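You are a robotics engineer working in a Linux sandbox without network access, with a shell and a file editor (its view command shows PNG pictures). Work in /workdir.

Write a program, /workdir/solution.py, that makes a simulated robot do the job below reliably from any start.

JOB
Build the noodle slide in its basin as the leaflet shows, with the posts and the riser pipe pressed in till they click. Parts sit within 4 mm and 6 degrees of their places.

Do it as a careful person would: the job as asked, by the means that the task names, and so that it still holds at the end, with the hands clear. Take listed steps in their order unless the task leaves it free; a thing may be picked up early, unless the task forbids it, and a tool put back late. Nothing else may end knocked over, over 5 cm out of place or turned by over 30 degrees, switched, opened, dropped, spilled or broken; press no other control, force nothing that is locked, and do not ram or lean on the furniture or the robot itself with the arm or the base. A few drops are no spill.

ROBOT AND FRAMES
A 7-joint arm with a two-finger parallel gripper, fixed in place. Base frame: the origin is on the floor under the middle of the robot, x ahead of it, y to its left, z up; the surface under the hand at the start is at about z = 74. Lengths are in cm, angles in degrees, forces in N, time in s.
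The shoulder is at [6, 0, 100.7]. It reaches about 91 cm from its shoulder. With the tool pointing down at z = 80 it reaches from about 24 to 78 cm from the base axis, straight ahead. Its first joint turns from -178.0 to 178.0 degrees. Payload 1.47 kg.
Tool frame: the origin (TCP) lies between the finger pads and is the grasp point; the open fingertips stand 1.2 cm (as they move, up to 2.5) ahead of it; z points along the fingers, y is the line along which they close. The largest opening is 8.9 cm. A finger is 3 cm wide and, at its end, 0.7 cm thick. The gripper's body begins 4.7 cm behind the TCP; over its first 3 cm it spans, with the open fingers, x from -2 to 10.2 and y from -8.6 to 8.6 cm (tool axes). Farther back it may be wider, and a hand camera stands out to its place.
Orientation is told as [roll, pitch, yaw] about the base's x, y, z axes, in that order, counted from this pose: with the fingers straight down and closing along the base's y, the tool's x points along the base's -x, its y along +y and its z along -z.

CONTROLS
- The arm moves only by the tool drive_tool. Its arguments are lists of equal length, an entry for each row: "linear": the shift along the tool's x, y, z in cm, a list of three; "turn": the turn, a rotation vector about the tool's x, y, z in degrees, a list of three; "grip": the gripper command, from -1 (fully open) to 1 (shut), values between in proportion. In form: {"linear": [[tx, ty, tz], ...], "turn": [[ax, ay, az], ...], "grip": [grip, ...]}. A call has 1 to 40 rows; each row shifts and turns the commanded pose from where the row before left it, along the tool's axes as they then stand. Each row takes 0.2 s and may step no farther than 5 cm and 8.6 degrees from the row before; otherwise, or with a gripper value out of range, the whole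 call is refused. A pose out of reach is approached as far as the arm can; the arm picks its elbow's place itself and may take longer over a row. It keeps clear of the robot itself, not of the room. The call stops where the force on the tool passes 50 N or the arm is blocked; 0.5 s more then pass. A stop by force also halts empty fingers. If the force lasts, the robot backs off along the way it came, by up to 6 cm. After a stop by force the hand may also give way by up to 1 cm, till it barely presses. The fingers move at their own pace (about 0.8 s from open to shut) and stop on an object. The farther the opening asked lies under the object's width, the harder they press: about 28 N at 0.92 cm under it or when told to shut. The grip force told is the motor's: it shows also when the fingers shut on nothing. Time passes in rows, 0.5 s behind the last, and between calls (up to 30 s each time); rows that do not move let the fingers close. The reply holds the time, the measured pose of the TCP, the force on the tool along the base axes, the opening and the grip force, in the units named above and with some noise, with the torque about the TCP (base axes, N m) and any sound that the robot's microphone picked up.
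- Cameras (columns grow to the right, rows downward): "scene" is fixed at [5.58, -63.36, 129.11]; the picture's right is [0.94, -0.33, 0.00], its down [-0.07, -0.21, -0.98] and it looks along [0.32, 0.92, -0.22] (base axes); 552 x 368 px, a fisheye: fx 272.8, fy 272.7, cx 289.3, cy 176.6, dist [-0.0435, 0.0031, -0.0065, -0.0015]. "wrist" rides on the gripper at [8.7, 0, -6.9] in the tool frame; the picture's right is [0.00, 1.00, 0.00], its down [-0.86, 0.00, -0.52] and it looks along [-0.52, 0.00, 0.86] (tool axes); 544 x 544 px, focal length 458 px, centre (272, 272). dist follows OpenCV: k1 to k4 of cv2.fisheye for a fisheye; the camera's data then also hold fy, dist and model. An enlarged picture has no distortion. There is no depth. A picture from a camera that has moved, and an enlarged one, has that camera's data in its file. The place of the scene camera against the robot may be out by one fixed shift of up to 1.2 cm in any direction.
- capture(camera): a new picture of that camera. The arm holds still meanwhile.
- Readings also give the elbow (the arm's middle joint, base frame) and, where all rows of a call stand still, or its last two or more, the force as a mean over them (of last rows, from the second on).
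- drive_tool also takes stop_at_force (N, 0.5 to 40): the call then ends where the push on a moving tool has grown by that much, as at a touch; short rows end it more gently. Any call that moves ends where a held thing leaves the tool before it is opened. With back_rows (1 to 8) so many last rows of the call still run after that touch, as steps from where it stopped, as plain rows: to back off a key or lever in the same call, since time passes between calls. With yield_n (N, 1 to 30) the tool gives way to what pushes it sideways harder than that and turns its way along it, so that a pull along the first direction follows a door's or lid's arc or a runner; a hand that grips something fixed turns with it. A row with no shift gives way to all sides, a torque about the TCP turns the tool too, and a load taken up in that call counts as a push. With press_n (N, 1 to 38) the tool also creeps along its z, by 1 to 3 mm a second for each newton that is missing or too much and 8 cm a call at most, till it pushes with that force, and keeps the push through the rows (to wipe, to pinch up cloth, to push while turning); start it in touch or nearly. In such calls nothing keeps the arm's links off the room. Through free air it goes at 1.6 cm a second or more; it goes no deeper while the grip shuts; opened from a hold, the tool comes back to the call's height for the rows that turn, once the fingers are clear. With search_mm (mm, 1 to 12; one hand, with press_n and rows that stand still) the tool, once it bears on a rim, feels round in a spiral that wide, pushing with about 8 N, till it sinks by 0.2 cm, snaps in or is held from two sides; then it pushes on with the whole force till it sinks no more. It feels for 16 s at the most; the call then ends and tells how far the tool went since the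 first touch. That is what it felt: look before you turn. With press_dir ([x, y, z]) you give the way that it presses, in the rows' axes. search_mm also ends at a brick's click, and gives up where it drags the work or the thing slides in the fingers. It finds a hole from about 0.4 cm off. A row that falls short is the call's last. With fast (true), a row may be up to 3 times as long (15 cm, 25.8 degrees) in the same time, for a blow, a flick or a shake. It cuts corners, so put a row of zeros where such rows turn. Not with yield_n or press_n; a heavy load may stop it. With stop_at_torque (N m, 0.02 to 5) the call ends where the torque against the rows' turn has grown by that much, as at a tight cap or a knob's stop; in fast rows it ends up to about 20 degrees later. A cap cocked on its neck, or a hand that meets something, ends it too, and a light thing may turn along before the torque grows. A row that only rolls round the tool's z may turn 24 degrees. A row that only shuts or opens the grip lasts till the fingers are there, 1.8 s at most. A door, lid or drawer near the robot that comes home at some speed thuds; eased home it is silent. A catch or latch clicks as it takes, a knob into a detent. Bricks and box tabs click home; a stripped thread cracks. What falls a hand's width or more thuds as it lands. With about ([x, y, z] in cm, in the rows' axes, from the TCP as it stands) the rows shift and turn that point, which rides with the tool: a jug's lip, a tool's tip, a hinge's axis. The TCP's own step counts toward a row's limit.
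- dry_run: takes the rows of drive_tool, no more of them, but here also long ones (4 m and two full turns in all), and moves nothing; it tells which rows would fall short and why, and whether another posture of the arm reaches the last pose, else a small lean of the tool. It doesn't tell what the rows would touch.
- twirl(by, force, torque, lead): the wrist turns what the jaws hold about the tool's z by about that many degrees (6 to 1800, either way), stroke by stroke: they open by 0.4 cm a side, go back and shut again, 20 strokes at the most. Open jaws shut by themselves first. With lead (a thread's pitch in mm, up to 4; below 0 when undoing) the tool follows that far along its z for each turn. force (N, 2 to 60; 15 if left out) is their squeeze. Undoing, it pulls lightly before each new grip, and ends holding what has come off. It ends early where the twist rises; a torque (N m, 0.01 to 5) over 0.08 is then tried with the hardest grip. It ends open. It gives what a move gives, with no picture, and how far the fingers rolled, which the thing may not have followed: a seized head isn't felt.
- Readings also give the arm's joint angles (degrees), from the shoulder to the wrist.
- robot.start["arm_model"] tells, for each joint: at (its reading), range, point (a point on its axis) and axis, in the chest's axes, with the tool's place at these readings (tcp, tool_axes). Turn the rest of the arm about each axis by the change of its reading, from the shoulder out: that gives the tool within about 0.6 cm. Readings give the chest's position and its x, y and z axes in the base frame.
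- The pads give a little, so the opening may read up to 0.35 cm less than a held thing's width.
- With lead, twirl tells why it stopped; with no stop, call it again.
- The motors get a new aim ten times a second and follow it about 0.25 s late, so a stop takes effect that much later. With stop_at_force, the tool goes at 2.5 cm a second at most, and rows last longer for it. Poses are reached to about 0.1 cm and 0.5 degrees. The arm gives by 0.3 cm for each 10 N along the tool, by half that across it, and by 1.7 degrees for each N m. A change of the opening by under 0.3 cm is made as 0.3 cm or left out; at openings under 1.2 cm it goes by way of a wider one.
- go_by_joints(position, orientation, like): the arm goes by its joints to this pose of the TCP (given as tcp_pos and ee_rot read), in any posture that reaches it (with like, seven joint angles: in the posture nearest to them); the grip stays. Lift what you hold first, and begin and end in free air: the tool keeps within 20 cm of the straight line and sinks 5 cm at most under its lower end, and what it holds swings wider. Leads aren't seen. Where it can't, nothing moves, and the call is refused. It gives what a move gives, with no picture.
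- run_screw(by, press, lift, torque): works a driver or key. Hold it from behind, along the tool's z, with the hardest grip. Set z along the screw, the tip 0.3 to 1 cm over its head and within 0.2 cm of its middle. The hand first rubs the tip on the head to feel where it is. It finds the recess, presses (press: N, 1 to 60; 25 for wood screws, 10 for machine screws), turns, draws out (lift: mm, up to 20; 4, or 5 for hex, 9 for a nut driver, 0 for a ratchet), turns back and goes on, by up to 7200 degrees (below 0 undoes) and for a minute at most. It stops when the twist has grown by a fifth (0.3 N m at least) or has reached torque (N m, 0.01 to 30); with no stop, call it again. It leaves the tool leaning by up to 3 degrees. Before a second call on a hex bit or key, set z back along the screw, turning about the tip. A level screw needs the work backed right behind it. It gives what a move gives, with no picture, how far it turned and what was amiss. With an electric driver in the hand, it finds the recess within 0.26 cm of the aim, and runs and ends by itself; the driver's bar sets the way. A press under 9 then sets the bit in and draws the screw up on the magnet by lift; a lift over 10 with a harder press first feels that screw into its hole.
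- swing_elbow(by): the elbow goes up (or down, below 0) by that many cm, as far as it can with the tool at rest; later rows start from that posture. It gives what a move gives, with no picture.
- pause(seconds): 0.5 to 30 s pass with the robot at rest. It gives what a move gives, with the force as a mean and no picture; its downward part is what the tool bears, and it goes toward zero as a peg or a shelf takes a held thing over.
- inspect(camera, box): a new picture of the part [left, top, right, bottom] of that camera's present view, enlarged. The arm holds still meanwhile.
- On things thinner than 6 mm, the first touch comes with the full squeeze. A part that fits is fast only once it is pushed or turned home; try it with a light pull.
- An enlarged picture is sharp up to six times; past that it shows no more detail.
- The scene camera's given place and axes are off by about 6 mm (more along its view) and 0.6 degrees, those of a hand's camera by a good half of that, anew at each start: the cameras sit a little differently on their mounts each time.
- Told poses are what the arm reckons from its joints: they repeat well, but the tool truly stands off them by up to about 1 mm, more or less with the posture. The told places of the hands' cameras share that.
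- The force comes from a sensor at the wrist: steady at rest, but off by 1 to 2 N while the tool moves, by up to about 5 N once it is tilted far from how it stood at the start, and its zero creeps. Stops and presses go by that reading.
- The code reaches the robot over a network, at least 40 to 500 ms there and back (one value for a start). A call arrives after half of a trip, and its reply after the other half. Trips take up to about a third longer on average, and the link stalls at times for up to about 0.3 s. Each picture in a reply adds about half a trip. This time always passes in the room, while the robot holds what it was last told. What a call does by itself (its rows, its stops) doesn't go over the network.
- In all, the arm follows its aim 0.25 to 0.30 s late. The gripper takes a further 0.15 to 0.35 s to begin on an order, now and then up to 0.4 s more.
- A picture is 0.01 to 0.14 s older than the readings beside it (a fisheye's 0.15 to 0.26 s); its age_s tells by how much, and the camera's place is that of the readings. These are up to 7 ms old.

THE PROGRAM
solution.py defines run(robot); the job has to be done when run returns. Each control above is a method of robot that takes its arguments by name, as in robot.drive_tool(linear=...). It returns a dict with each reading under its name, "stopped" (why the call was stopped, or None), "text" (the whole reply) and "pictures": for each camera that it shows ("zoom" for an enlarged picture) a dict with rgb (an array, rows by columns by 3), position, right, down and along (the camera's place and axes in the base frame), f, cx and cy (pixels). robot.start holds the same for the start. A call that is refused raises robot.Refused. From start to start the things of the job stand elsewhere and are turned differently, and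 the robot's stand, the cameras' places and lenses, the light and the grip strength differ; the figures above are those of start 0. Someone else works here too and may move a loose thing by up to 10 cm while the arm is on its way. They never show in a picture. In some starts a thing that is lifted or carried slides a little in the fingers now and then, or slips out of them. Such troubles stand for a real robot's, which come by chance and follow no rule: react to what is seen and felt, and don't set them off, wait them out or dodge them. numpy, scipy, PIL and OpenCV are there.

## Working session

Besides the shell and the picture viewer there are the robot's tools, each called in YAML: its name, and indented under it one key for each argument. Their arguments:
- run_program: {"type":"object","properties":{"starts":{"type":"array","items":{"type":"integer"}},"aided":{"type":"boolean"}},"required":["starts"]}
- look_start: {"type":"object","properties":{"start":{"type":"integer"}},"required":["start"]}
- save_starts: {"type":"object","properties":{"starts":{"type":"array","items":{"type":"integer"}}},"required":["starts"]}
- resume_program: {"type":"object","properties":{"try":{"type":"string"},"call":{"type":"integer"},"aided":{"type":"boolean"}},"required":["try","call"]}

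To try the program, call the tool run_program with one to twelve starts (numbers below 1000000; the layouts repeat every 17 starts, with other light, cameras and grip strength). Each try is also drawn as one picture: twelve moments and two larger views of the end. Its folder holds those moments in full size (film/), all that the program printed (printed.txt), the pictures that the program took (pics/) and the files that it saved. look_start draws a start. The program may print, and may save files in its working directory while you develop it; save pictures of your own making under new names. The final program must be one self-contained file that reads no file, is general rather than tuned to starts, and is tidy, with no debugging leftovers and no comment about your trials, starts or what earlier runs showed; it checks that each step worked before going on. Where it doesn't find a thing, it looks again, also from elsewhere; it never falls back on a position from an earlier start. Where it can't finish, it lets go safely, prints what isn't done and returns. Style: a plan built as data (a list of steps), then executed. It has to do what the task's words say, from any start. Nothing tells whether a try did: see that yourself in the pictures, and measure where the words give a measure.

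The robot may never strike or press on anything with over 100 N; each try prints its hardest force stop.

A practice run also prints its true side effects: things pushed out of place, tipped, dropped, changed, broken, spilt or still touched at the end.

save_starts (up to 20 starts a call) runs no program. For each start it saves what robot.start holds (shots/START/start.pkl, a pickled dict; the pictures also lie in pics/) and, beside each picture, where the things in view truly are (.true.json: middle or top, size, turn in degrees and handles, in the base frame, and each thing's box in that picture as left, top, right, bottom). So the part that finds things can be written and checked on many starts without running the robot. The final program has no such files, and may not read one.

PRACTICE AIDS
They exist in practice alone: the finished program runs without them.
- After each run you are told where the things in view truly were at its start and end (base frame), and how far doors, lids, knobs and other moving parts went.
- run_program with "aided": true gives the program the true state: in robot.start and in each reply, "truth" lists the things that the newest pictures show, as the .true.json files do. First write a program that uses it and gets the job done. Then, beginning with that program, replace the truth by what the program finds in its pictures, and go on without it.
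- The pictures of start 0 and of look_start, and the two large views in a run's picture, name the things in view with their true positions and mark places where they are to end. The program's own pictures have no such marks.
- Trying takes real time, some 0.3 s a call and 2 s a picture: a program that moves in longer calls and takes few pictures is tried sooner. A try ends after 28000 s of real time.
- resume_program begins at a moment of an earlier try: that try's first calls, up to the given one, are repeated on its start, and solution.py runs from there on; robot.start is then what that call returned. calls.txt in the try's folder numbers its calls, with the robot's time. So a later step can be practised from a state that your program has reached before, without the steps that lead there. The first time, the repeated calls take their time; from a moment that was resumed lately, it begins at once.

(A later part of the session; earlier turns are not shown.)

```bash
cd /workdir && cat src/d_vision.py
```

```text
# ---------------------------------------------------------------- pictures

HUES = [(WOOD, [(0.18, -0.12), (0.29, -0.27), (0.38, -0.46)]), (TAN, [(0.15, -0.29), (0.32, -0.8)]),
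        (PALE, [(0, -0.22), (0.03, -0.52)]), (GREY, [(0.06, -0.09), (-0.02, 0.04), (0.09, 0)]),
        (GREEN, [(-0.17, -0.25), (-0.5, -0.8), (-0.1, -1.0)]), (BLUE, [(-0.2, 0.24), (-0.7, 0.5)]),
        (RED, [(0.5, -0.1), (0.6, -0.55), (1.1, -0.6)])]
AGREES = np.eye(9, dtype=bool)
AGREES[DARK, GREY] = True
EXCUSES = {("rack", GREEN): 1, ("riser", WOOD): 0.75, ("long chute", TAN): 0.75, ("short chute", TAN): 0.75}
PIXEL = 0.35
MAP_CORNER, MAP_SIZE = np.array([10.0, -66.0]), (260, 440)
ON_TABLE, ANY_POSE = (3, 3, 0, 0, 0, 20), (3, 3, 1, 15, 15, 20)


@lru_cache
def hue_table():
    """The nearest colour for each log(R/G), log(B/G) from -1.28 in steps of 0.01."""
    lines = [(colour, np.linspace(a, b, 30)) for colour, line in HUES for a, b in zip(line, line[1:])]
    grid = np.moveaxis(np.mgrid[:256, :256], 0, 2) / 100 - 1.28
    nearest = cKDTree(np.concatenate([line for _, line in lines])).query(grid)[1]
    return np.array([colour for colour, _ in lines], np.uint8)[nearest // 30]


def hues(rgb):
    logs = np.log(rgb + 4.0)
    return logs[..., ::2] - logs[..., 1:2]


def own_colours(shape):
    return AGREES[np.unique(shape.colours)].any(0)


@dataclass
class Optics:
    """What is learnt about the camera: how it sits on its mount, and the hue of white."""
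    mount: np.ndarray = field(default_factory=lambda: np.zeros(6))
    white: tuple = (0.0, 0.0)


class View:
    """One picture of the wrist camera, with the fingers that hide part of it."""

    def __init__(self, picture, hand, opening, optics):
        self.rgb, self.focal, self.optics, self.hand = picture["rgb"], picture["f"], optics, hand
        self.centre, self.size = np.array([picture["cx"], picture["cy"]]) - 0.5, np.array(self.rgb.shape[1::-1])
        axes = np.c_[picture["right"], picture["down"], picture["along"]]
        self.told = pose(picture["position"], Rotation.from_matrix(axes).as_matrix())
        self.fingers = []
        for box in hand_boxes(opening)[:3]:
            low, high = box[:3] - (0.2, 0.12, 0), box[3:] + 0.2
            shape = apply(pose((low + high) / 2 * [1, 1, 0]), block(*(high - low)[:2] / 2, low[2], high[2]))
            for grid in (shape[:, ::2], shape[:, ::2] * [1, -1, 1]):
                quads = np.stack([grid[:-1, :-1], grid[:-1, 1:], grid[1:, 1:], grid[1:, :-1]], 2)
                self.fingers.append(apply(hand, quads[:, :, [0, 1, 2, 0, 2, 3]].reshape(-1, 3, 3)))
        self.fingers = np.concatenate(self.fingers)
        self.kept = {}

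    def _keep(self, key, make):
        if key not in self.kept:
            self.kept[key] = make()

    @property
    def eye(self):
        return self._keep(self.optics.mount.tobytes(), lambda: self.told @ twist(self.optics.mount))

    def blurred(self, sigma):
        return self._keep(sigma, lambda: cv2.GaussianBlur(self.rgb.astype(np.float32), (0, 0), sigma))

    @property
    def colours(self):
        def classify():
            image = self.blurred(0.7)
            index = np.clip((hues(image) - self.optics.white + 1.285) * 100, 0, 255).astype(int)
            colours = hue_table()[index[..., 0], index[..., 1]]
            around = cv2.resize(cv2.medianBlur(self.rgb[::8, ::8, 1].copy(), 31), colours.shape[::-1])
            colours[np.isin(colours, (GREY, WOOD)) & (image[..., 1] < 0.45 * around)] = DARK
            return colours
        return self._keep(self.optics.white, classify)

    def local(self, points):
        return (points - self.eye[:3, 3]) @ self.eye[:3, :3]

    def project(self, points):
        local = self.local(points)
        return local[..., :2] / np.maximum(local[..., 2:], 0.5) * self.focal + self.centre

    def within(self, pixels, margin=4):
        return ((pixels > margin) & (pixels < self.size - 1 - margin)).all(-1)

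    def may_show(self, thing):
        local = self.local(thing.middle)
        return abs(local[:2]).max() < 0.6 * local[2] + 1.2 * thing.shape.radius

    def facing(self, thing):
        """The thing's corners, and which of its faces are turned to the camera."""
        shape, T = thing.shape, thing.pose
        toward = apply(inv(T), self.eye[:3, 3]) - shape.corners[shape.faces[:, 0]]
        return apply(T, shape.corners), (shape.normals * toward).sum(1) > 0

    def triangles(self, things):
        found = [np.zeros((0, 3, 3))]
        for thing in filter(self.may_show, things):
            corners, front = self.facing(thing)
            found.append(corners[thing.shape.faces[front]])
        return np.concatenate(found)

    def covered(self, pixels, depths, triangles):
        """Which of these pixels have a triangle nearer than their depth."""
        depth = self.local(triangles)[..., 2]
        flat = self.project(triangles).astype(np.float32)
        low, high = flat.min(1), flat.max(1)
        near = ((depth > 0.5).all(1) & (high > pixels.min(0, initial=1e4)).all(1)
                & (low < pixels.max(0, initial=-1)).all(1))
        flat, depth, low, high, (u, v) = flat[near], depth[near], low[near].T, high[near].T, pixels.T[..., None]
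        i, j = np.nonzero((u > low[0]) & (u < high[0]) & (v > low[1]) & (v < high[1]))
        a, b = (np.roll(flat[j] - pixels[i, None], k, 1) for k in (-1, -2))
        share = a[..., 0] * b[..., 1] - a[..., 1] * b[..., 0]
        share /= share.sum(1, keepdims=True) + 1e-12
        hit = (share >= 0).all(1) & ((share / depth[j]).sum(1) * (depths[i] - 0.1) > 1)
        return np.bincount(i[hit], minlength=len(pixels)) > 0

    def visible(self, points, triangles):
        pixels = self.project(points)
        seen = self.within(pixels)
        seen[seen] = ~self.covered(pixels[seen], self.local(points[seen])[:, 2], np.r_[triangles, self.fingers])
        return seen

    def outline(self, thing, others):
        """Points on the thing's visible edges: place, pixel, outward normal, weight, and whether on its contour."""
        shape, (corners, front) = thing.shape, self.facing(thing)
        one, other = front[shape.beside].T
        drawn = np.flatnonzero((one != other) | (shape.sharp & one))
        ends = self.project(corners)[shape.edges[drawn]]
        length = norm(ends[:, 1] - ends[:, 0], axis=1) + 1e-6
        spacing = max(5.0, min(length.sum(), 2e4) / 1200)
        count = np.clip(np.ceil(length / spacing), 1, 200).astype(int)
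        k = np.repeat(np.arange(len(drawn)), count)
        along = ((np.arange(len(k)) - (np.cumsum(count) - count)[k] + 0.5) / count[k])[:, None]
        points = corners[shape.edges[drawn[k], 0]] * (1 - along) + corners[shape.edges[drawn[k], 1]] * along
        own = corners[shape.faces[front]]
        seen = self.visible(points, np.r_[own, others])
        points, k = points[seen], k[seen]
        pixels, edge = self.project(points), drawn[k]
        normals = (ends[k, 1] - ends[k, 0])[:, ::-1] * [1, -1] / length[k, None]
        face = np.where(one[edge], *shape.beside[edge].T)
        inward = self.project(corners[shape.faces[face]].mean(1)) - pixels
        normals *= np.where((inward * normals).sum(1) > 0, -1, 1)[:, None]
        contour = one[edge] != other[edge]
        contour[contour] = ~self.covered((pixels + 2 * normals)[contour], np.full(contour.sum(), 1e3), own)
        return points, pixels, normals, (length / count)[k] / spacing, contour

    def edge_profiles(self, shape, pixels, normals, contour, offsets):
        """Along each normal: the picture's slope, and how much a place looks like the shape's contour."""
        step = offsets[1] - offsets[0]
        offsets = np.r_[offsets[0] - step, offsets, offsets[-1] + step]
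        where = (pixels[:, None] + offsets[:, None] * normals[:, None]).astype(np.float32)
        side = (1.5 * normals[:, None, ::-1] * [1, -1]).astype(np.float32)

        def slope(image):
            line = sum(cv2.remap(image, where + k * side, None, cv2.INTER_CUBIC, borderMode=cv2.BORDER_REPLICATE)
                       for k in (-1, 0, 1))
            return (line[:, :-2] - line[:, 2:]) / (6 * step)

        own = np.c_[own_colours(shape), own_colours(shape) & (np.arange(9) != GREY)].astype(np.float32)
        own = self._keep((shape, self.optics.white), lambda: cv2.blur(own[self.colours], (5, 5)))
        return (norm(slope(self.blurred(max(0.7, round(step, 1)))), axis=2),
                np.clip(5 * slope(own).max(2), 0, 1) * contour[:, None])

    def nearest_edges(self, shape, pixels, normals, contour, reach):
        """How far along each normal the picture has its nearest clear edge, and how far that is to be trusted."""
        offsets = np.arange(-reach - 0.5, reach + 0.6, 0.5)
        slope, border = self.edge_profiles(shape, pixels, normals, contour, offsets)
        before, here, after = slope[:, :-2], slope[:, 1:-1], slope[:, 2:]
        score = ((here >= after) & (here > before)) * here / (here + 6) * (1 + border[:, 1:-1])
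        best = np.arange(len(pixels)), (score * np.exp(-0.5 * (offsets[1:-1] / (0.55 * reach)) ** 2)).argmax(1)
        between = np.clip(0.5 * (before - after)[best] / ((before - 2 * here + after)[best] - 1e-6), -0.5, 0.5)
        return offsets[1:-1][best[1]] + 0.5 * between, (score[best] > 0) * here[best] ** 2 / (here[best] ** 2 + 16)

    def skin(self, thing, others, count=300):
        """The pixels of some visible points of the thing, their own colours, and the share of the thing they show."""
        shape, (corners, front) = thing.shape, self.facing(thing)
        chosen = np.flatnonzero(front[shape.point_faces])[:count]
        points, faces = apply(thing.pose, shape.points[chosen]), shape.point_faces[chosen]
        rays = self.eye[:3, 3] - points
        squarely = (shape.normals[faces] @ thing.pose[:3, :3].T * rays).sum(1) > 0.3 * norm(rays, axis=1)
        points, faces = points[squarely], faces[squarely]
        bare = ~self.covered(self.project(points), self.local(points)[:, 2], corners[shape.faces[front]])
        seen = bare & self.visible(points, others)
        pixels = self.project(points[seen]).round().astype(int)
        return pixels, shape.colours[faces[seen]], seen.sum() / max(bare.sum(), 1)


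# ---------------------------------------------------------------- fitting shapes to pictures

def best_jump(slopes, tables, weights, spread, so_far, reach):
    """The change of pose, by random search, that lays most outline points on strong edges."""
    random, row = np.random.default_rng(0), np.arange(len(tables))
    best = np.zeros((1, 6))
    for count, width, share in ((1500, 0.55, 1), (400, 0.2, 1), (500, 0.55, 0.3), (300, 0.1, 1), (300, 0.4, 0.3),
                                (200, 0.05, 1)):
        steps = random.normal(size=(count, 6)) * (random.random((count, 6)) < share) * np.minimum(reach, 2 * spread)
        tried = np.unique(np.r_[best, best[random.integers(len(best), size=count)] + width * steps].round(3), axis=0)
        column = np.clip(tried @ slopes.T + tables.shape[1] / 2, 0, tables.shape[1] - 1).astype(int)
        doubt = 0.004 * np.minimum(((tried + so_far) / spread) ** 2, 9).sum(1)
        best = tried[np.argsort(doubt - tables[row, column] @ weights / weights.sum())[:10]]
    return best[0]


def fit(thing, views, others, freedom=ON_TABLE, search=(), frame=None, calibrate=False):
    """A copy of the thing, moved till its edges lie on those in the pictures.

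    freedom: how far it may be off along and about the axes of the frame (by default the base's, at its middle).
    search: the widths of the coarse searches that come before the fine fit.
    calibrate: let the camera's mount move too.
    """
    frame = pose(thing.middle) if frame is None else frame
    views = [view for view in views if view.may_show(thing)]
    hiding = [view.triangles(others) for view in views]
    spread = np.r_[freedom, calibrate * np.array([0.3, 0.3, 0.5, 0.4, 0.4, 0.4])] + 1e-6
    moved, start = np.zeros(6), thing.pose
    thing = Thing(thing.kind, start)
    fine = [(0, pixels) for pixels in (3, 2, 1.5) * (1 + calibrate)]
    for reach, span in [(reach, 0) for reach in search] + fine:
        rows = []
        for view, triangles in zip(views, hiding):
            points, pixels, normals, weight, contour = view.outline(thing, triangles)
            if len(points) < 5:
                continue
            local = view.local(points)
            pull = view.focal / local[:, 2:] * np.c_[normals, -(normals * local[:, :2]).sum(1) / local[:, 2]]
            framed = pull @ view.eye[:3, :3].T @ frame[:3, :3]
            slopes = np.c_[framed, np.radians(np.cross(apply(inv(frame), points) - moved[:3], framed)),
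                           -pull, -np.radians(np.cross(local, pull))]
            if reach:
                step = max(0.6, reach * view.focal / np.median(local[:, 2]) / 14)
                slope, border = view.edge_profiles(thing.shape, pixels, normals, contour, step * np.arange(-20, 21))
                table = slope / (slope + 8) * (1 + border)
                table[:, [0, -1]] = table.mean(1, keepdims=True)
                rows.append((slopes[:, :6] / step, table, weight))
            else:
                offset, trust = view.nearest_edges(thing.shape, pixels, normals, contour, span)
                rows.append((slopes, offset, weight * trust))
        if not rows:
            break
        slopes, found, weights = map(np.concatenate, zip(*rows))
        if reach:
            some = slice(None, None, len(slopes) // 600 + 1)
            change = best_jump(slopes[some], found[some], weights[some], spread[:6], moved,
                               np.repeat([reach, min(25, np.degrees(reach / thing.shape.radius))], 3))
        else:
            so_far, scale, change = np.r_[moved, views[0].optics.mount], max(0.4, span / 4), np.zeros(12)
            for _ in range(6):
                weighted = slopes.T * weights / (1 + ((found - slopes @ change) / scale) ** 2) / 1.2 ** 2
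                change = np.linalg.solve(weighted @ slopes + np.diag(spread ** -2),
                                         weighted @ found - (spread > 1e-5) * so_far / spread ** 2)
            if calibrate:
                views[0].optics.mount = views[0].optics.mount + change[6:]
        moved = np.r_[moved[:3] + change[:3], untwist(twist(change[:6]) @ twist(moved))[3:]]
        thing.local = frame @ twist(moved) @ inv(frame) @ start
    return thing


@dataclass
class Evidence:
    """How much of a thing the best view shows, and the shares of its colours, edges and contour that are borne out."""
    seen: float = 0.0
    colour: float = 0.0
    edges: float = 0.0
    contour: float = 0.0

    @property
    def score(self):
        return self.colour * (2 * self.edges + self.contour) / 3


def evidence(thing, views, others):
    rows = []
    for view in (view for view in views if view.may_show(thing)):
        triangles = view.triangles(others)
        spots, colours, share = view.skin(thing, triangles)
        _, pixels, normals, weight, contour = view.outline(thing, triangles)
        if share < 0.1 or len(pixels) < 5:
            continue
        seen = view.colours[spots[:, 1], spots[:, 0]]
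        right = np.maximum(AGREES[colours, seen], [EXCUSES.get((thing.kind, one), 0.5 * (one == DARK)) for one in seen])
        offset, trust = view.nearest_edges(thing.shape, pixels, normals, contour, 3)
        border = view.edge_profiles(thing.shape, pixels, normals, contour, np.arange(-2, 2.1))[1].max(1)
        rows.append((share, right.mean(), np.average(trust * np.exp(-(offset / 1.3) ** 2), weights=weight),
                     border @ weight / max(contour @ weight, 1)))
    if not rows:
        return Evidence()
    shares, *measures = np.transpose(rows)
    return Evidence(shares.max(), *np.average(measures, 1, shares ** 2))


def unexplained(view, known):
    """The picture's colours without the fingers and the things that are known."""
    colours = view.colours.copy()
    for thing in [None] + known:
        mask = np.zeros_like(colours)
        triangles = view.fingers if thing is None else view.triangles([thing])
        for triangle in view.project(triangles[(view.local(triangles)[..., 2] > 0.5).all(1)]):
            cv2.fillConvexPoly(mask, triangle.round().astype(np.int32), 1)
        mask = cv2.dilate(mask, np.ones((7, 7))) > 0
        if thing is not None and thing.kind != "leaflet":
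            mask &= own_colours(thing.shape)[colours]
        colours[mask] = UNSEEN
    return colours


def table_map(view, known):
    """The unexplained colours, laid onto the table."""
    grid = np.moveaxis(np.mgrid[:MAP_SIZE[0], :MAP_SIZE[1]], 0, 2) * PIXEL + MAP_CORNER
    where = view.project(np.dstack([grid, np.full(MAP_SIZE, TABLE)])).astype(np.float32)
    return cv2.remap(unexplained(view, known), where, None, cv2.INTER_NEAREST, borderValue=UNSEEN)


def template(thing, eye):
    """The thing's colours as the eye would see them on the table map, and the map's index of their corner."""
    points = apply(thing.pose, thing.shape.points)
    order = np.argsort(points[:, 2])
    rays = points[order] - eye
    cells = ((eye[:2] + rays[:, :2] * (TABLE - eye[2]) / np.minimum(rays[:, 2:], -8) - MAP_CORNER) / PIXEL).round()
    corner = cells.min(0).astype(int) - 3
    cells = cells.astype(int) - corner
    colours = np.zeros(cells.max(0) + 4, np.uint8)
    colours[cells[:, 0], cells[:, 1]] = thing.shape.colours[thing.shape.point_faces[order]]
    size = 3 if thing.kind != "leaflet" else 7
    return np.where(colours, colours, cv2.morphologyEx(colours, cv2.MORPH_CLOSE, np.ones((size, size)),
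                                                       borderType=cv2.BORDER_CONSTANT, borderValue=0)), corner


def telling(kind, colours):
    """Where these colours hint at a thing of this kind."""
    vague = (DARK, GREY) if kind == "dish" else DARK
    return (own_colours(SHAPES[kind])[colours] & ~np.isin(colours, vague)).astype(np.uint8)


def guesses_on_table(kind, view, flat, turns):
    """Likely poses of a thing of this kind, each with a score, from the patches of its colour on a table map."""
    shape, eye, found = SHAPES[kind], view.eye[:3, 3], []
    own, unseen = own_colours(shape)[flat], flat == UNSEEN
    marks = cv2.morphologyEx(telling(kind, flat), cv2.MORPH_CLOSE, np.ones((3, 3)))
    _, _, patches, middles = cv2.connectedComponentsWithStats(marks)
    footprint = np.prod(np.sort(shape.high - shape.low)[1:]) / PIXEL ** 2
    layers = {colour: np.where(unseen, 0, AGREES[colour][flat] * 1.0 + own * 0.6 - 0.6).astype(np.float32)
              for colour in np.unique(shape.colours)}
    layers[WOOD] = -(own & (flat != DARK)).astype(np.float32)
    layers = np.stack(list(layers.values()), 2), list(layers)
    for patch, middle in zip(patches[1:], middles[1:]):
        if not (0.06 if kind in ("dish", "screen") else 0.2) * footprint < patch[4] < 30 * footprint:
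            continue
        spot = np.r_[middle[::-1] * PIXEL + MAP_CORNER, TABLE]
        for turn in turns:
            rest = shape.resting(turn)
            height = apply(rest, shape.middle)[2]
            place = spot + (eye - spot) * [1, 1, 0] * height / (eye[2] - TABLE)
            whole = 1 if kind in ROUND and abs(turn[2, 2]) > 0.9 else 180 if kind in RODS else 360
            matches = []
            for yaw in range(-50, 60, 10) if kind == "leaflet" else range(0, whole, 10):
                thing = Thing(kind, pose(place) @ about(Z, yaw) @ rest)
                colours, corner = template(thing, eye)
                ring = (cv2.dilate(colours, np.ones((7, 7))) > 0) & (colours == 0)
                shares = np.sqrt(np.bincount(colours[colours > 0], minlength=UNSEEN) + 1e-9)
                weights = np.stack([ring / ring.sum() if colour == WOOD else
                                    (colours == colour) / (shares[colour] * shares.sum())
                                    for colour in layers[1]], 2).astype(np.float32)
                play = np.maximum(abs(patch[[3, 2]] - colours.shape + 6) // 2 + 5, min(colours.shape) // 4)
                low, size = corner - play, colours.shape + 2 * play
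                window = cv2.warpAffine(layers[0], np.float32([[1, 0, -low[1]], [0, 1, -low[0]]]),
                                        (int(size[1]), int(size[0])))
                _, score, _, at = cv2.minMaxLoc(cv2.matchTemplate(window, weights, cv2.TM_CCORR))
                slide = (at[::-1] - play) * PIXEL * (1 - height / (eye[2] - TABLE))
                matches.append((score, Thing(kind, shift(*slide) @ thing.pose)))
            found += [match for match, before, after in zip(matches, matches[-1:] + matches, matches[1:] + matches[:1])
                      if match[0] >= max(before[0], after[0], 0.2)]
    return found


def guesses_anywhere(kind, views, known, table):
    """Likely poses of a thing that may lean on others, each with a score, by a random search for its colours."""
    shape, random = SHAPES[kind], np.random.default_rng(0)
    points, faces = shape.points[:90] - shape.middle, shape.point_faces[:90]
    outward = points / shape.points.var(0)
    outward /= norm(outward, axis=1)[:, None]
    maps = [np.pad(unexplained(view, known)[1:-1, 1:-1], 1, constant_values=UNSEEN) for view in views]
    worth = np.where(own_colours(shape), 0.6, -1.0) * (np.arange(9) != UNSEEN)

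    def colours_at(view, colours, spots):
        u, v = np.moveaxis(np.clip(view.project(spots), 0, view.size - 1).round().astype(int), -1, 0)
        return colours[v, u]

    def rate(places, turns):
        back = turns.transpose(0, 2, 1)
        spots, normals, total = places[:, None] + points @ back, shape.normals[faces] @ back, 0
        for view, colours in zip(views, maps):
            toward = view.eye[:3, 3] - places
            facing = np.einsum("ijk,ik->ij", normals, toward / norm(toward, axis=1)[:, None])
            inside = colours_at(view, colours, spots)
            outside = colours_at(view, colours, spots + 0.7 * outward @ back)
            total += (worth[inside] + 0.5 * (facing > 0) * AGREES[shape.colours[faces], inside]
                      - 0.45 * (worth[outside] > 0) * (worth[inside] > 0)).mean(1)
        lowest = spots[..., 2].min(1) - TABLE
        return total / len(views) + np.minimum(lowest, 0) / 2 - 0.003 * lowest

    seeds = []
    for view, colours in zip(views, maps):
        marks = colours == DARK if kind == "screen" else telling(kind, colours)
        pixels = np.argwhere(cv2.morphologyEx(marks.astype(np.uint8), cv2.MORPH_OPEN, np.ones((4, 4))))[:, ::-1]
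        if len(pixels):
            rays = np.c_[(random.choice(pixels, 20000) - view.centre) / view.focal, np.ones(20000)] @ view.eye[:3, :3].T
            heights = TABLE + 22 * random.random((20000, 1)) ** 2
            seeds.append(view.eye[:3, 3] + rays * (heights - view.eye[2, 3]) / np.minimum(rays[:, 2:], -0.1))
    seeds = np.concatenate(seeds + [np.zeros((0, 3))])
    seeds = seeds[sum(worth[colours_at(view, colours, seeds)] for view, colours in zip(views, maps)) > 1]
    seeds = seeds[((seeds[:, :2] > table[0]) & (seeds[:, :2] < table[1])).all(1)]
    if not len(seeds):
        return []
    turns = Rotation.random(4000, random_state=0).as_matrix()
    places = random.choice(seeds, 4000) - np.einsum("ijk,ik->ij", turns, random.choice(points, 4000))
    scores = rate(places, turns)
    for count, step in zip(np.geomspace(600, 120, 16).astype(int), np.geomspace(1, 0.12, 16)):
        kept = np.argsort(-scores)[:count]
        places, turns, scores = places[kept], turns[kept], scores[kept]
        for _ in range(5):
            moved = places + random.normal(0, 0.7 * step, (count, 3))
            turned = turns @ Rotation.from_rotvec(random.normal(0, step / (shape.high - shape.low)[[2, 0, 0]].clip(2),
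                                                                (count, 3))).as_matrix()
            rated = rate(moved, turned)
            better = rated > scores
            places[better], turns[better], scores[better] = moved[better], turned[better], rated[better]
    return [(score, Thing(kind, pose(place, turn) @ pose(-shape.middle)))
            for score, place, turn in zip(scores, places, turns)]


def same_pose(a, b, distance, degrees):
    """Whether two things of one kind lie alike, as far as their symmetry lets one tell."""
    if a.kind in ROUND:
        turned = angle(a.pose[:3, 2], b.pose[:3, 2])
        turned = min(turned, 180 - turned) if a.kind in ENDS_ALIKE else turned
    else:
        turned = apart(a.pose, b.pose)[1]
    return norm(a.middle - b.middle) < distance and turned < degrees
```

```bash
cd /workdir && cat src/c_shapes.py && cat dev/lib.py && cat dev/ed.py && nproc && free -g
```

```text
# ---------------------------------------------------------------- shapes of the things

WOOD, GREEN, PALE, BLUE, RED, TAN, GREY, DARK, UNSEEN = range(9)
SLOPE, WALL = 4, 0.35


def lathe(profile, x=0.0, y=0.0, arc=360):
    """A grid of points: a profile of (radius, height) turned about an upright axis."""
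    radius, height = np.array(profile, float).T
    turn = np.radians(np.arange(0, arc + 1, 11.25))
    return np.stack([x + np.outer(radius, np.cos(turn)), y + np.outer(radius, np.sin(turn)),
                     np.outer(height, np.ones(len(turn)))], -1)


def rounded(profile, half_x, half_y, x=0.0, steps=4):
    """A grid of points: a profile of (offset, height) led round a rectangle; offset -1 is the middle."""
    offset, height = np.array(profile, float).T
    corner = np.r_[np.repeat(np.arange(4), steps + 1), 0]
    turn = np.radians(90 * corner + np.r_[np.tile(np.linspace(0, 90, steps + 1), 4), 0])
    ring = (offset >= 0)[:, None]
    return np.stack([x + ring * (np.outer(offset, np.cos(turn)) + half_x * np.array([1, -1, -1, 1])[corner]),
                     ring * (np.outer(offset, np.sin(turn)) + half_y * np.array([1, 1, -1, -1])[corner]),
                     np.outer(height, np.ones(len(turn)))], -1)


def block(half_x, half_y, low, high, x=0.0):
    return rounded([(-1, low), (0, low), (0, high), (-1, high)], half_x, half_y, x, 1)


def socket(outer, mouth, bore, top, x, y, floor=0.8):
    return lathe([(outer, 0.8), (outer, top), (mouth, top), (bore, top - 0.16), (bore, floor), (0, floor)], x, y)


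class Shape:
    """A mesh made of coloured grids, with its edges and an even cloud of points on its faces."""

    def __init__(self, pieces, spacing=0.22):
        self.corners = np.concatenate([grid.reshape(-1, 3) for grid, _ in pieces])
        faces, colours, first = [], [], 0
        for grid, colour in pieces:
            index = first + np.arange(grid.size // 3).reshape(grid.shape[:2])
            a, b, c, d = (part.ravel() for part in (index[:-1, :-1], index[:-1, 1:], index[1:, 1:], index[1:, :-1]))
            faces += [np.c_[a, b, c], np.c_[a, c, d]]
            colours += 2 * [np.repeat(np.broadcast_to(colour, len(grid) - 1), grid.shape[1] - 1)]
            first += index.size
        _, kept, same = np.unique(self.corners.round(4) + 0.0, axis=0, return_index=True, return_inverse=True)
        faces = kept[same.ravel()][np.concatenate(faces)]
        a, b, c = self.corners[faces].transpose(1, 0, 2)
        normals = np.cross(b - a, c - a)
        area = norm(normals, axis=1) / 2
        real = area > 1e-7
        self.faces, self.colours, area = faces[real], np.concatenate(colours)[real], area[real]
        self.normals = normals[real] / (2 * area[:, None])

        sides = np.sort(self.faces[:, [0, 1, 1, 2, 2, 0]].reshape(-1, 2), 1)
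        self.edges, one = np.unique(sides, axis=0, return_index=True)
        other = len(sides) - 1 - np.unique(sides[::-1], axis=0, return_index=True)[1]
        self.beside = np.c_[one, other] // 3
        self.sharp = np.einsum("ij,ij->i", *self.normals[self.beside.T]) < 0.8

        random = np.random.default_rng(0)
        face = random.choice(len(area), int(6 * area.sum() / spacing ** 2), p=area / area.sum())
        points = np.einsum("ij,ijk->ik", random.dirichlet([1, 1, 1], len(face)), self.corners[self.faces[face]])
        even = np.sort(np.unique(np.floor(points / spacing), axis=0, return_index=True)[1])
        self.points, self.point_faces = points[even], face[even]
        hull = np.r_[self.corners, self.points]
        self.cloud = hull[np.unique(np.floor(hull / 0.5), axis=0, return_index=True)[1]]
        self.low, self.high = self.corners.min(0), self.corners.max(0)
        self.middle = (self.low + self.high) / 2
        self.radius = norm(self.corners - self.middle, axis=1).max()

    def resting(self, turn):
        """The pose of the shape, so turned, with its middle over the origin and its lowest point at zero."""
        return shift(*-apply(turn, self.middle)[:2], -apply(turn, self.corners)[:, 2].min()) @ turn


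def rod_shape(radius, length, colour):
    return Shape([(lathe([(0, 0), (0.8 * radius, 0), (radius, 0.2 * radius), (radius, length - 0.2 * radius),
                          (0.8 * radius, length), (0, length)]), colour)])


def chute_shape(half, feet, rim):
    """A sloping half pipe with low straight walls, on two sockets, closed at its high end (-x)."""
    outer, inner, back = 2.4, 2.1, 0.32 - half
    pipe = lathe([(0, -half), (outer, -half), (outer, half), (inner, half), (inner, back), (0, back)], arc=180)
    pipe = np.concatenate([pipe[:, :1], pipe + WALL * Y, pipe[:, -1:]], 1)
    cut = np.array([[(-half, 0, 0), (back, 0, 0)], [(-half, outer, 0), (back, inner, 0)],
                    [(half, outer, 0), (half, inner, 0)]])
    slope = shift(z=rim) @ about(Y, SLOPE)
    pieces = [(pipe[..., [2, 0, 1]] * [1, -1, -1], [PALE, GREEN, PALE, PALE, PALE]),
              (cut, PALE), (cut[:, ::-1] * [1, -1, 1], PALE)]
    return Shape([(apply(slope, grid), colour) for grid, colour in pieces]
                 + [(lathe([(0, 0), (1.43, 0), (1.43, rim - 2.55 - 0.07 * x), (0, rim - 2.55 - 0.07 * x)], x), GREEN)
                    for x in (-feet, feet)])


POST_SOCKETS = {"short": [(-2.2, -7), (8.8, -7)], "medium": [(11.8, 5.5), (11.8, -1.3)], "tall": [(-5.8, 7), (5.2, 7)]}
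DISH_HOLDERS = [(-4, 0), (1.2, 0), (6.4, 0)]
PUMP_RING, STRAINER_RING = (-13.5, 7), (-11.2, -6.2)
RACK_SLOTS = [(x, 2.55) for x in (-7.5, -2.5, 2.5, 7.5)] + [(x, -2.6) for x in (-5, 0, 5)]
FLOOR = 0.8

SHAPES = {
    "basin": Shape(
        [(rounded([(1.6, 0.1), (1.6, 4.25), (1.26, 4.25), (1.26, FLOOR), (-1, FLOOR)], 16.4, 10.4), GREY),
         (socket(3.21, 3.0, 2.85, 1.7, *PUMP_RING), GREY), (socket(3.71, 3.5, 3.35, 1.4, *STRAINER_RING), GREY)]
        + [(socket(1.45, 1.17, 1.02, 3.2, *at), GREY) for pair in POST_SOCKETS.values() for at in pair]
        + [(socket(2.26, 2.02, 1.87, 4.2, *at, floor=3.6), GREY) for at in DISH_HOLDERS], 0.3),
    "leaflet": Shape([(apply(shift(z=1) @ about(Y, 30), block(0.15, 21, 0, 29.7, 0.15)), GREY),
                      (block(9.8, 20, 0, 0.3, 10.2), GREY)], 0.45),
    "rack": Shape([(block(9.6, 4.75, 0, FLOOR), GREY)]
                  + [(socket(1.5, 1.25, 1.12, 2.7, *at), GREY) for at in RACK_SLOTS]),
    "strainer": Shape([(lathe([(0, 0), (3.22, 0), (3.22, 1.05), (4.5, 2.9), (4.5, 4.4), (4.2, 4.4), (4.2, 2.95),
                               (2.9, 1.1), (2.9, 0.3), (0, 0.3)]), TAN)]),
    "screen": Shape([(lathe([(2.45, 0), (2.77, 0), (2.77, 3.6), (2.45, 3.6), (2.45, 0)]),
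                      [GREY, DARK, GREY, DARK])]),
    "pump": Shape([(lathe([(0, 0), (2.2, 0), (2.37, 0.17), (2.37, 5.18), (2.1, 5.45), (1.25, 5.45), (1.25, 7.3),
                           (0.98, 7.3), (0.82, 7.14), (0.82, 5.5), (0, 5.5)]), BLUE)]),
    "dish": Shape([(lathe([(0, 0), (1.75, 0), (1.75, 0.65), (2.25, 1.4), (2.25, 3.2), (1.95, 3.2), (1.95, 1.4),
                           (1.45, 0.65), (1.45, 0.3), (0, 0.3)]), 5 * [RED] + 4 * [DARK])]),
    "short post": rod_shape(1.0, 5.5, GREEN),
    "medium post": rod_shape(1.0, 10.5, GREEN),
    "tall post": rod_shape(1.0, 15.0, GREEN),
    "riser": rod_shape(0.8, 16.8, GREY),
    "long chute": chute_shape(11.27, 5.5, 4.69),
    "short chute": chute_shape(8.0, 3.4, 4.55),
    "spout": Shape([(lathe([(0, 0), (1.3, 0), (1.3, 3.4), (1.1, 3.6), (0, 3.6)]), BLUE),
                    (lathe([(0, 0), (0.62, 0), (0.7, 2.4), (0, 2.4)], 4.23), BLUE),
                    (rounded([(-1, 2.1), (0.1, 2.1), (0.25, 2.25), (0.25, 3.2), (0.1, 3.35), (-1, 3.35)],
                             2.23, 0.55, 2.48, 2), BLUE)]),
}

RODS = ("riser", "tall post", "medium post", "short post")
CHUTES = ("long chute", "short chute")
FIXTURES = ("basin", "leaflet", "rack")
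ROUND = RODS + ("strainer", "screen", "pump", "dish")
ENDS_ALIKE = RODS + ("screen",)
TILTS = {"strainer": (0, 66, 88, 180), "dish": (0, 70, 90, 180), **dict.fromkeys(ENDS_ALIKE + ("pump",), (0, 90))}
ROLLS_AND_DIPS = {"spout": ((0, 0), (90, 6), (-90, 6), (180, 3)),
                  **dict.fromkeys(CHUTES, ((0, 0), (77, -0.9), (-77, -0.9), (180, SLOPE)))}


def rest_turns(kind):
    """The ways a thing can lie on the table, the upright one first."""
    if kind in ROUND:
        return [about(Y, tilt) for tilt in TILTS[kind]]
    return [about(Y, dip) @ about(X, roll) for roll, dip in ROLLS_AND_DIPS.get(kind, [(0, 0)])]


def hand_boxes(opening):
    """Boxes (x, y, z from; x, y, z to) round the half of the hand with y > 0, in tool axes; the finger first."""
    pad, tip = opening / 2, fingertip(opening)
    return np.array([(-1.6, pad, tip - 4.15, 1.6, pad + 0.72, tip),
                     (-0.8, pad, tip - 4.2, 0.8, pad + 1.42, tip - 0.8),
                     (-1.4, pad, tip - 5.4, 1.4, pad + 1.8, tip - 4.0),
                     (-1.2, 0, -10, 1.2, pad + 3.4, tip - 4.7),
                     (-1.2, 0, -10, 1.2, 0.75 * pad + 6.1, tip - 5.9),
                     (-2.8, -1, -16, 3.4, 5.7, -4.3),
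                     (-4.3, -1, -30, 4.3, 5.7, -7),
                     (-6.3, -1, -12.8, 0, 2.2, -7.8),
                     (7, -1, -11, 11.6, 2.6, -6.2),
                     (0, -1, -13.8, 9.5, 2, -8.7)])


def fingertip(opening):
    """How far the fingertips stand ahead of the TCP."""
    return np.sqrt(5.5 ** 2 - (opening / 2 - 0.9) ** 2) - 2.98


@dataclass(eq=False)
class Thing:
    """A thing with its pose on another or in the base frame; sure tells whether its foot is known from its head."""
    kind: str
    local: np.ndarray
    on: object = None
    sure: bool = True

    @property
    def shape(self):
        return SHAPES[self.kind]

    @property
    def pose(self):
        return self.local if self.on is None else self.on.pose @ self.local

    @property
    def middle(self):
        return apply(self.pose, self.shape.middle)

    @property
    def tilt(self):
        return angle(self.pose[:3, 2], Z)

    @property
    def cloud(self):
        return apply(self.pose, self.shape.cloud)

    @property
    def end_for_end(self):
        """The pose with the ends swapped, in which the thing looks much the same."""
        if self.kind in CHUTES:
            pipe = shift(z=self.shape.high[2] - 0.07 * self.shape.high[0]) @ about(Y, SLOPE)
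            return self.pose @ pipe @ about(Z, 180) @ inv(pipe)
        return self.pose @ shift(z=self.shape.high[2]) @ about(Y, 180)

    def move_to(self, place):
        self.local = place if self.on is None else inv(self.on.pose) @ place
import sys,pickle,glob,time
for f in 'a_base b_arm c_shapes d_vision e_world f_planner i_plan'.split(): exec(compile(open(f'/workdir/src/{f}.py').read(),f,'exec'))
def log(*a,**k): pass
NAMES={'noodle basin':'basin','noodle strainer':'strainer','pump screen':'screen','water pump':'pump','relish dish':'dish','pump spout':'spout','riser pipe':'riser'}
def loadp(run,n,W=None):
    d=pickle.load(open(f'/workdir/runs/{run}/p{int(n):04d}.pkl','rb')); s=d['state']
    if W is None:
        W=World(); W.optics=Optics(s['mount'],s['white']); W.table=s['table']; W.wrist=Thing('hand',d['hand'])
        W.things=[Thing(k,l) for k,l,_ in s['things']]
        for t,(_,_,on) in zip(W.things,s['things']): t.on=W.wrist if on=='hand' else None if on is None else W.things[on]
        W.spread=s.get('spread') or (W.table[0]+(8,15),W.table[1]-(30,15))
    return W,View(d['pic'],d['hand'],d['width'],W.optics),d['truth'] or []
def pics(run): return sorted(int(f[-8:-4]) for f in glob.glob(f'/workdir/runs/{run}/p0*.pkl')+glob.glob(f'/workdir/runs/{run}/p1*.pkl'))
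def true_of(t,T):
    c=[o for o in T if NAMES.get(o['name'],o['name'])==t.kind]
    return min(c,key=lambda o:norm(o['centre']-t.middle)) if c else None
def draw(V,things,out='/workdir/pics/a.png',cols=3,sz=544,col=False):
    ims=[]
    pal=np.array([(90,55,30),(0,200,0),(200,255,120),(60,100,255),(255,0,0),(255,200,0),(0,120,120),(255,255,255),(0,0,0)],'u1')
    for v in V:
        im=pal[v.colours] if col else v.rgb.copy()
        for t in things:
            if v.may_show(t):
                _,u,_,_,c=v.outline(t,v.triangles([o for o in things if o is not t]))
                for a,cc in zip(u.round().astype(int),c): im[a[1]:a[1]+2,a[0]:a[0]+2]=(255,0,255) if cc else (0,255,255)
        ims.append(cv2.resize(im,(sz,sz),interpolation=cv2.INTER_AREA))
    while len(ims)>cols and len(ims)%cols: ims.append(ims[0]*0)
    cv2.imwrite(out,np.vstack([np.hstack(ims[i:i+cols]) for i in range(0,len(ims),cols)])[...,::-1])
def sub(f,a,b):
    f=f if f.startswith('/') else '/workdir/src/'+f+'.py'
    s=open(f).read(); assert s.count(a)==1,(f,a,s.count(a)); open(f,'w').write(s.replace(a,b))
def span(f,a,b,new):
    f=f if f.startswith('/') else '/workdir/src/'+f+'.py'
    s=open(f).read(); assert s.count(a)==1,(f,a,s.count(a)); i=s.index(a); j=s.index(b,i+1) if b else len(s); open(f,'w').write(s[:i]+new+s[j:])
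2
               total        used        free      shared  buff/cache   available
Mem:               3           0           2           0           0           3
Swap:              0           0           0
```

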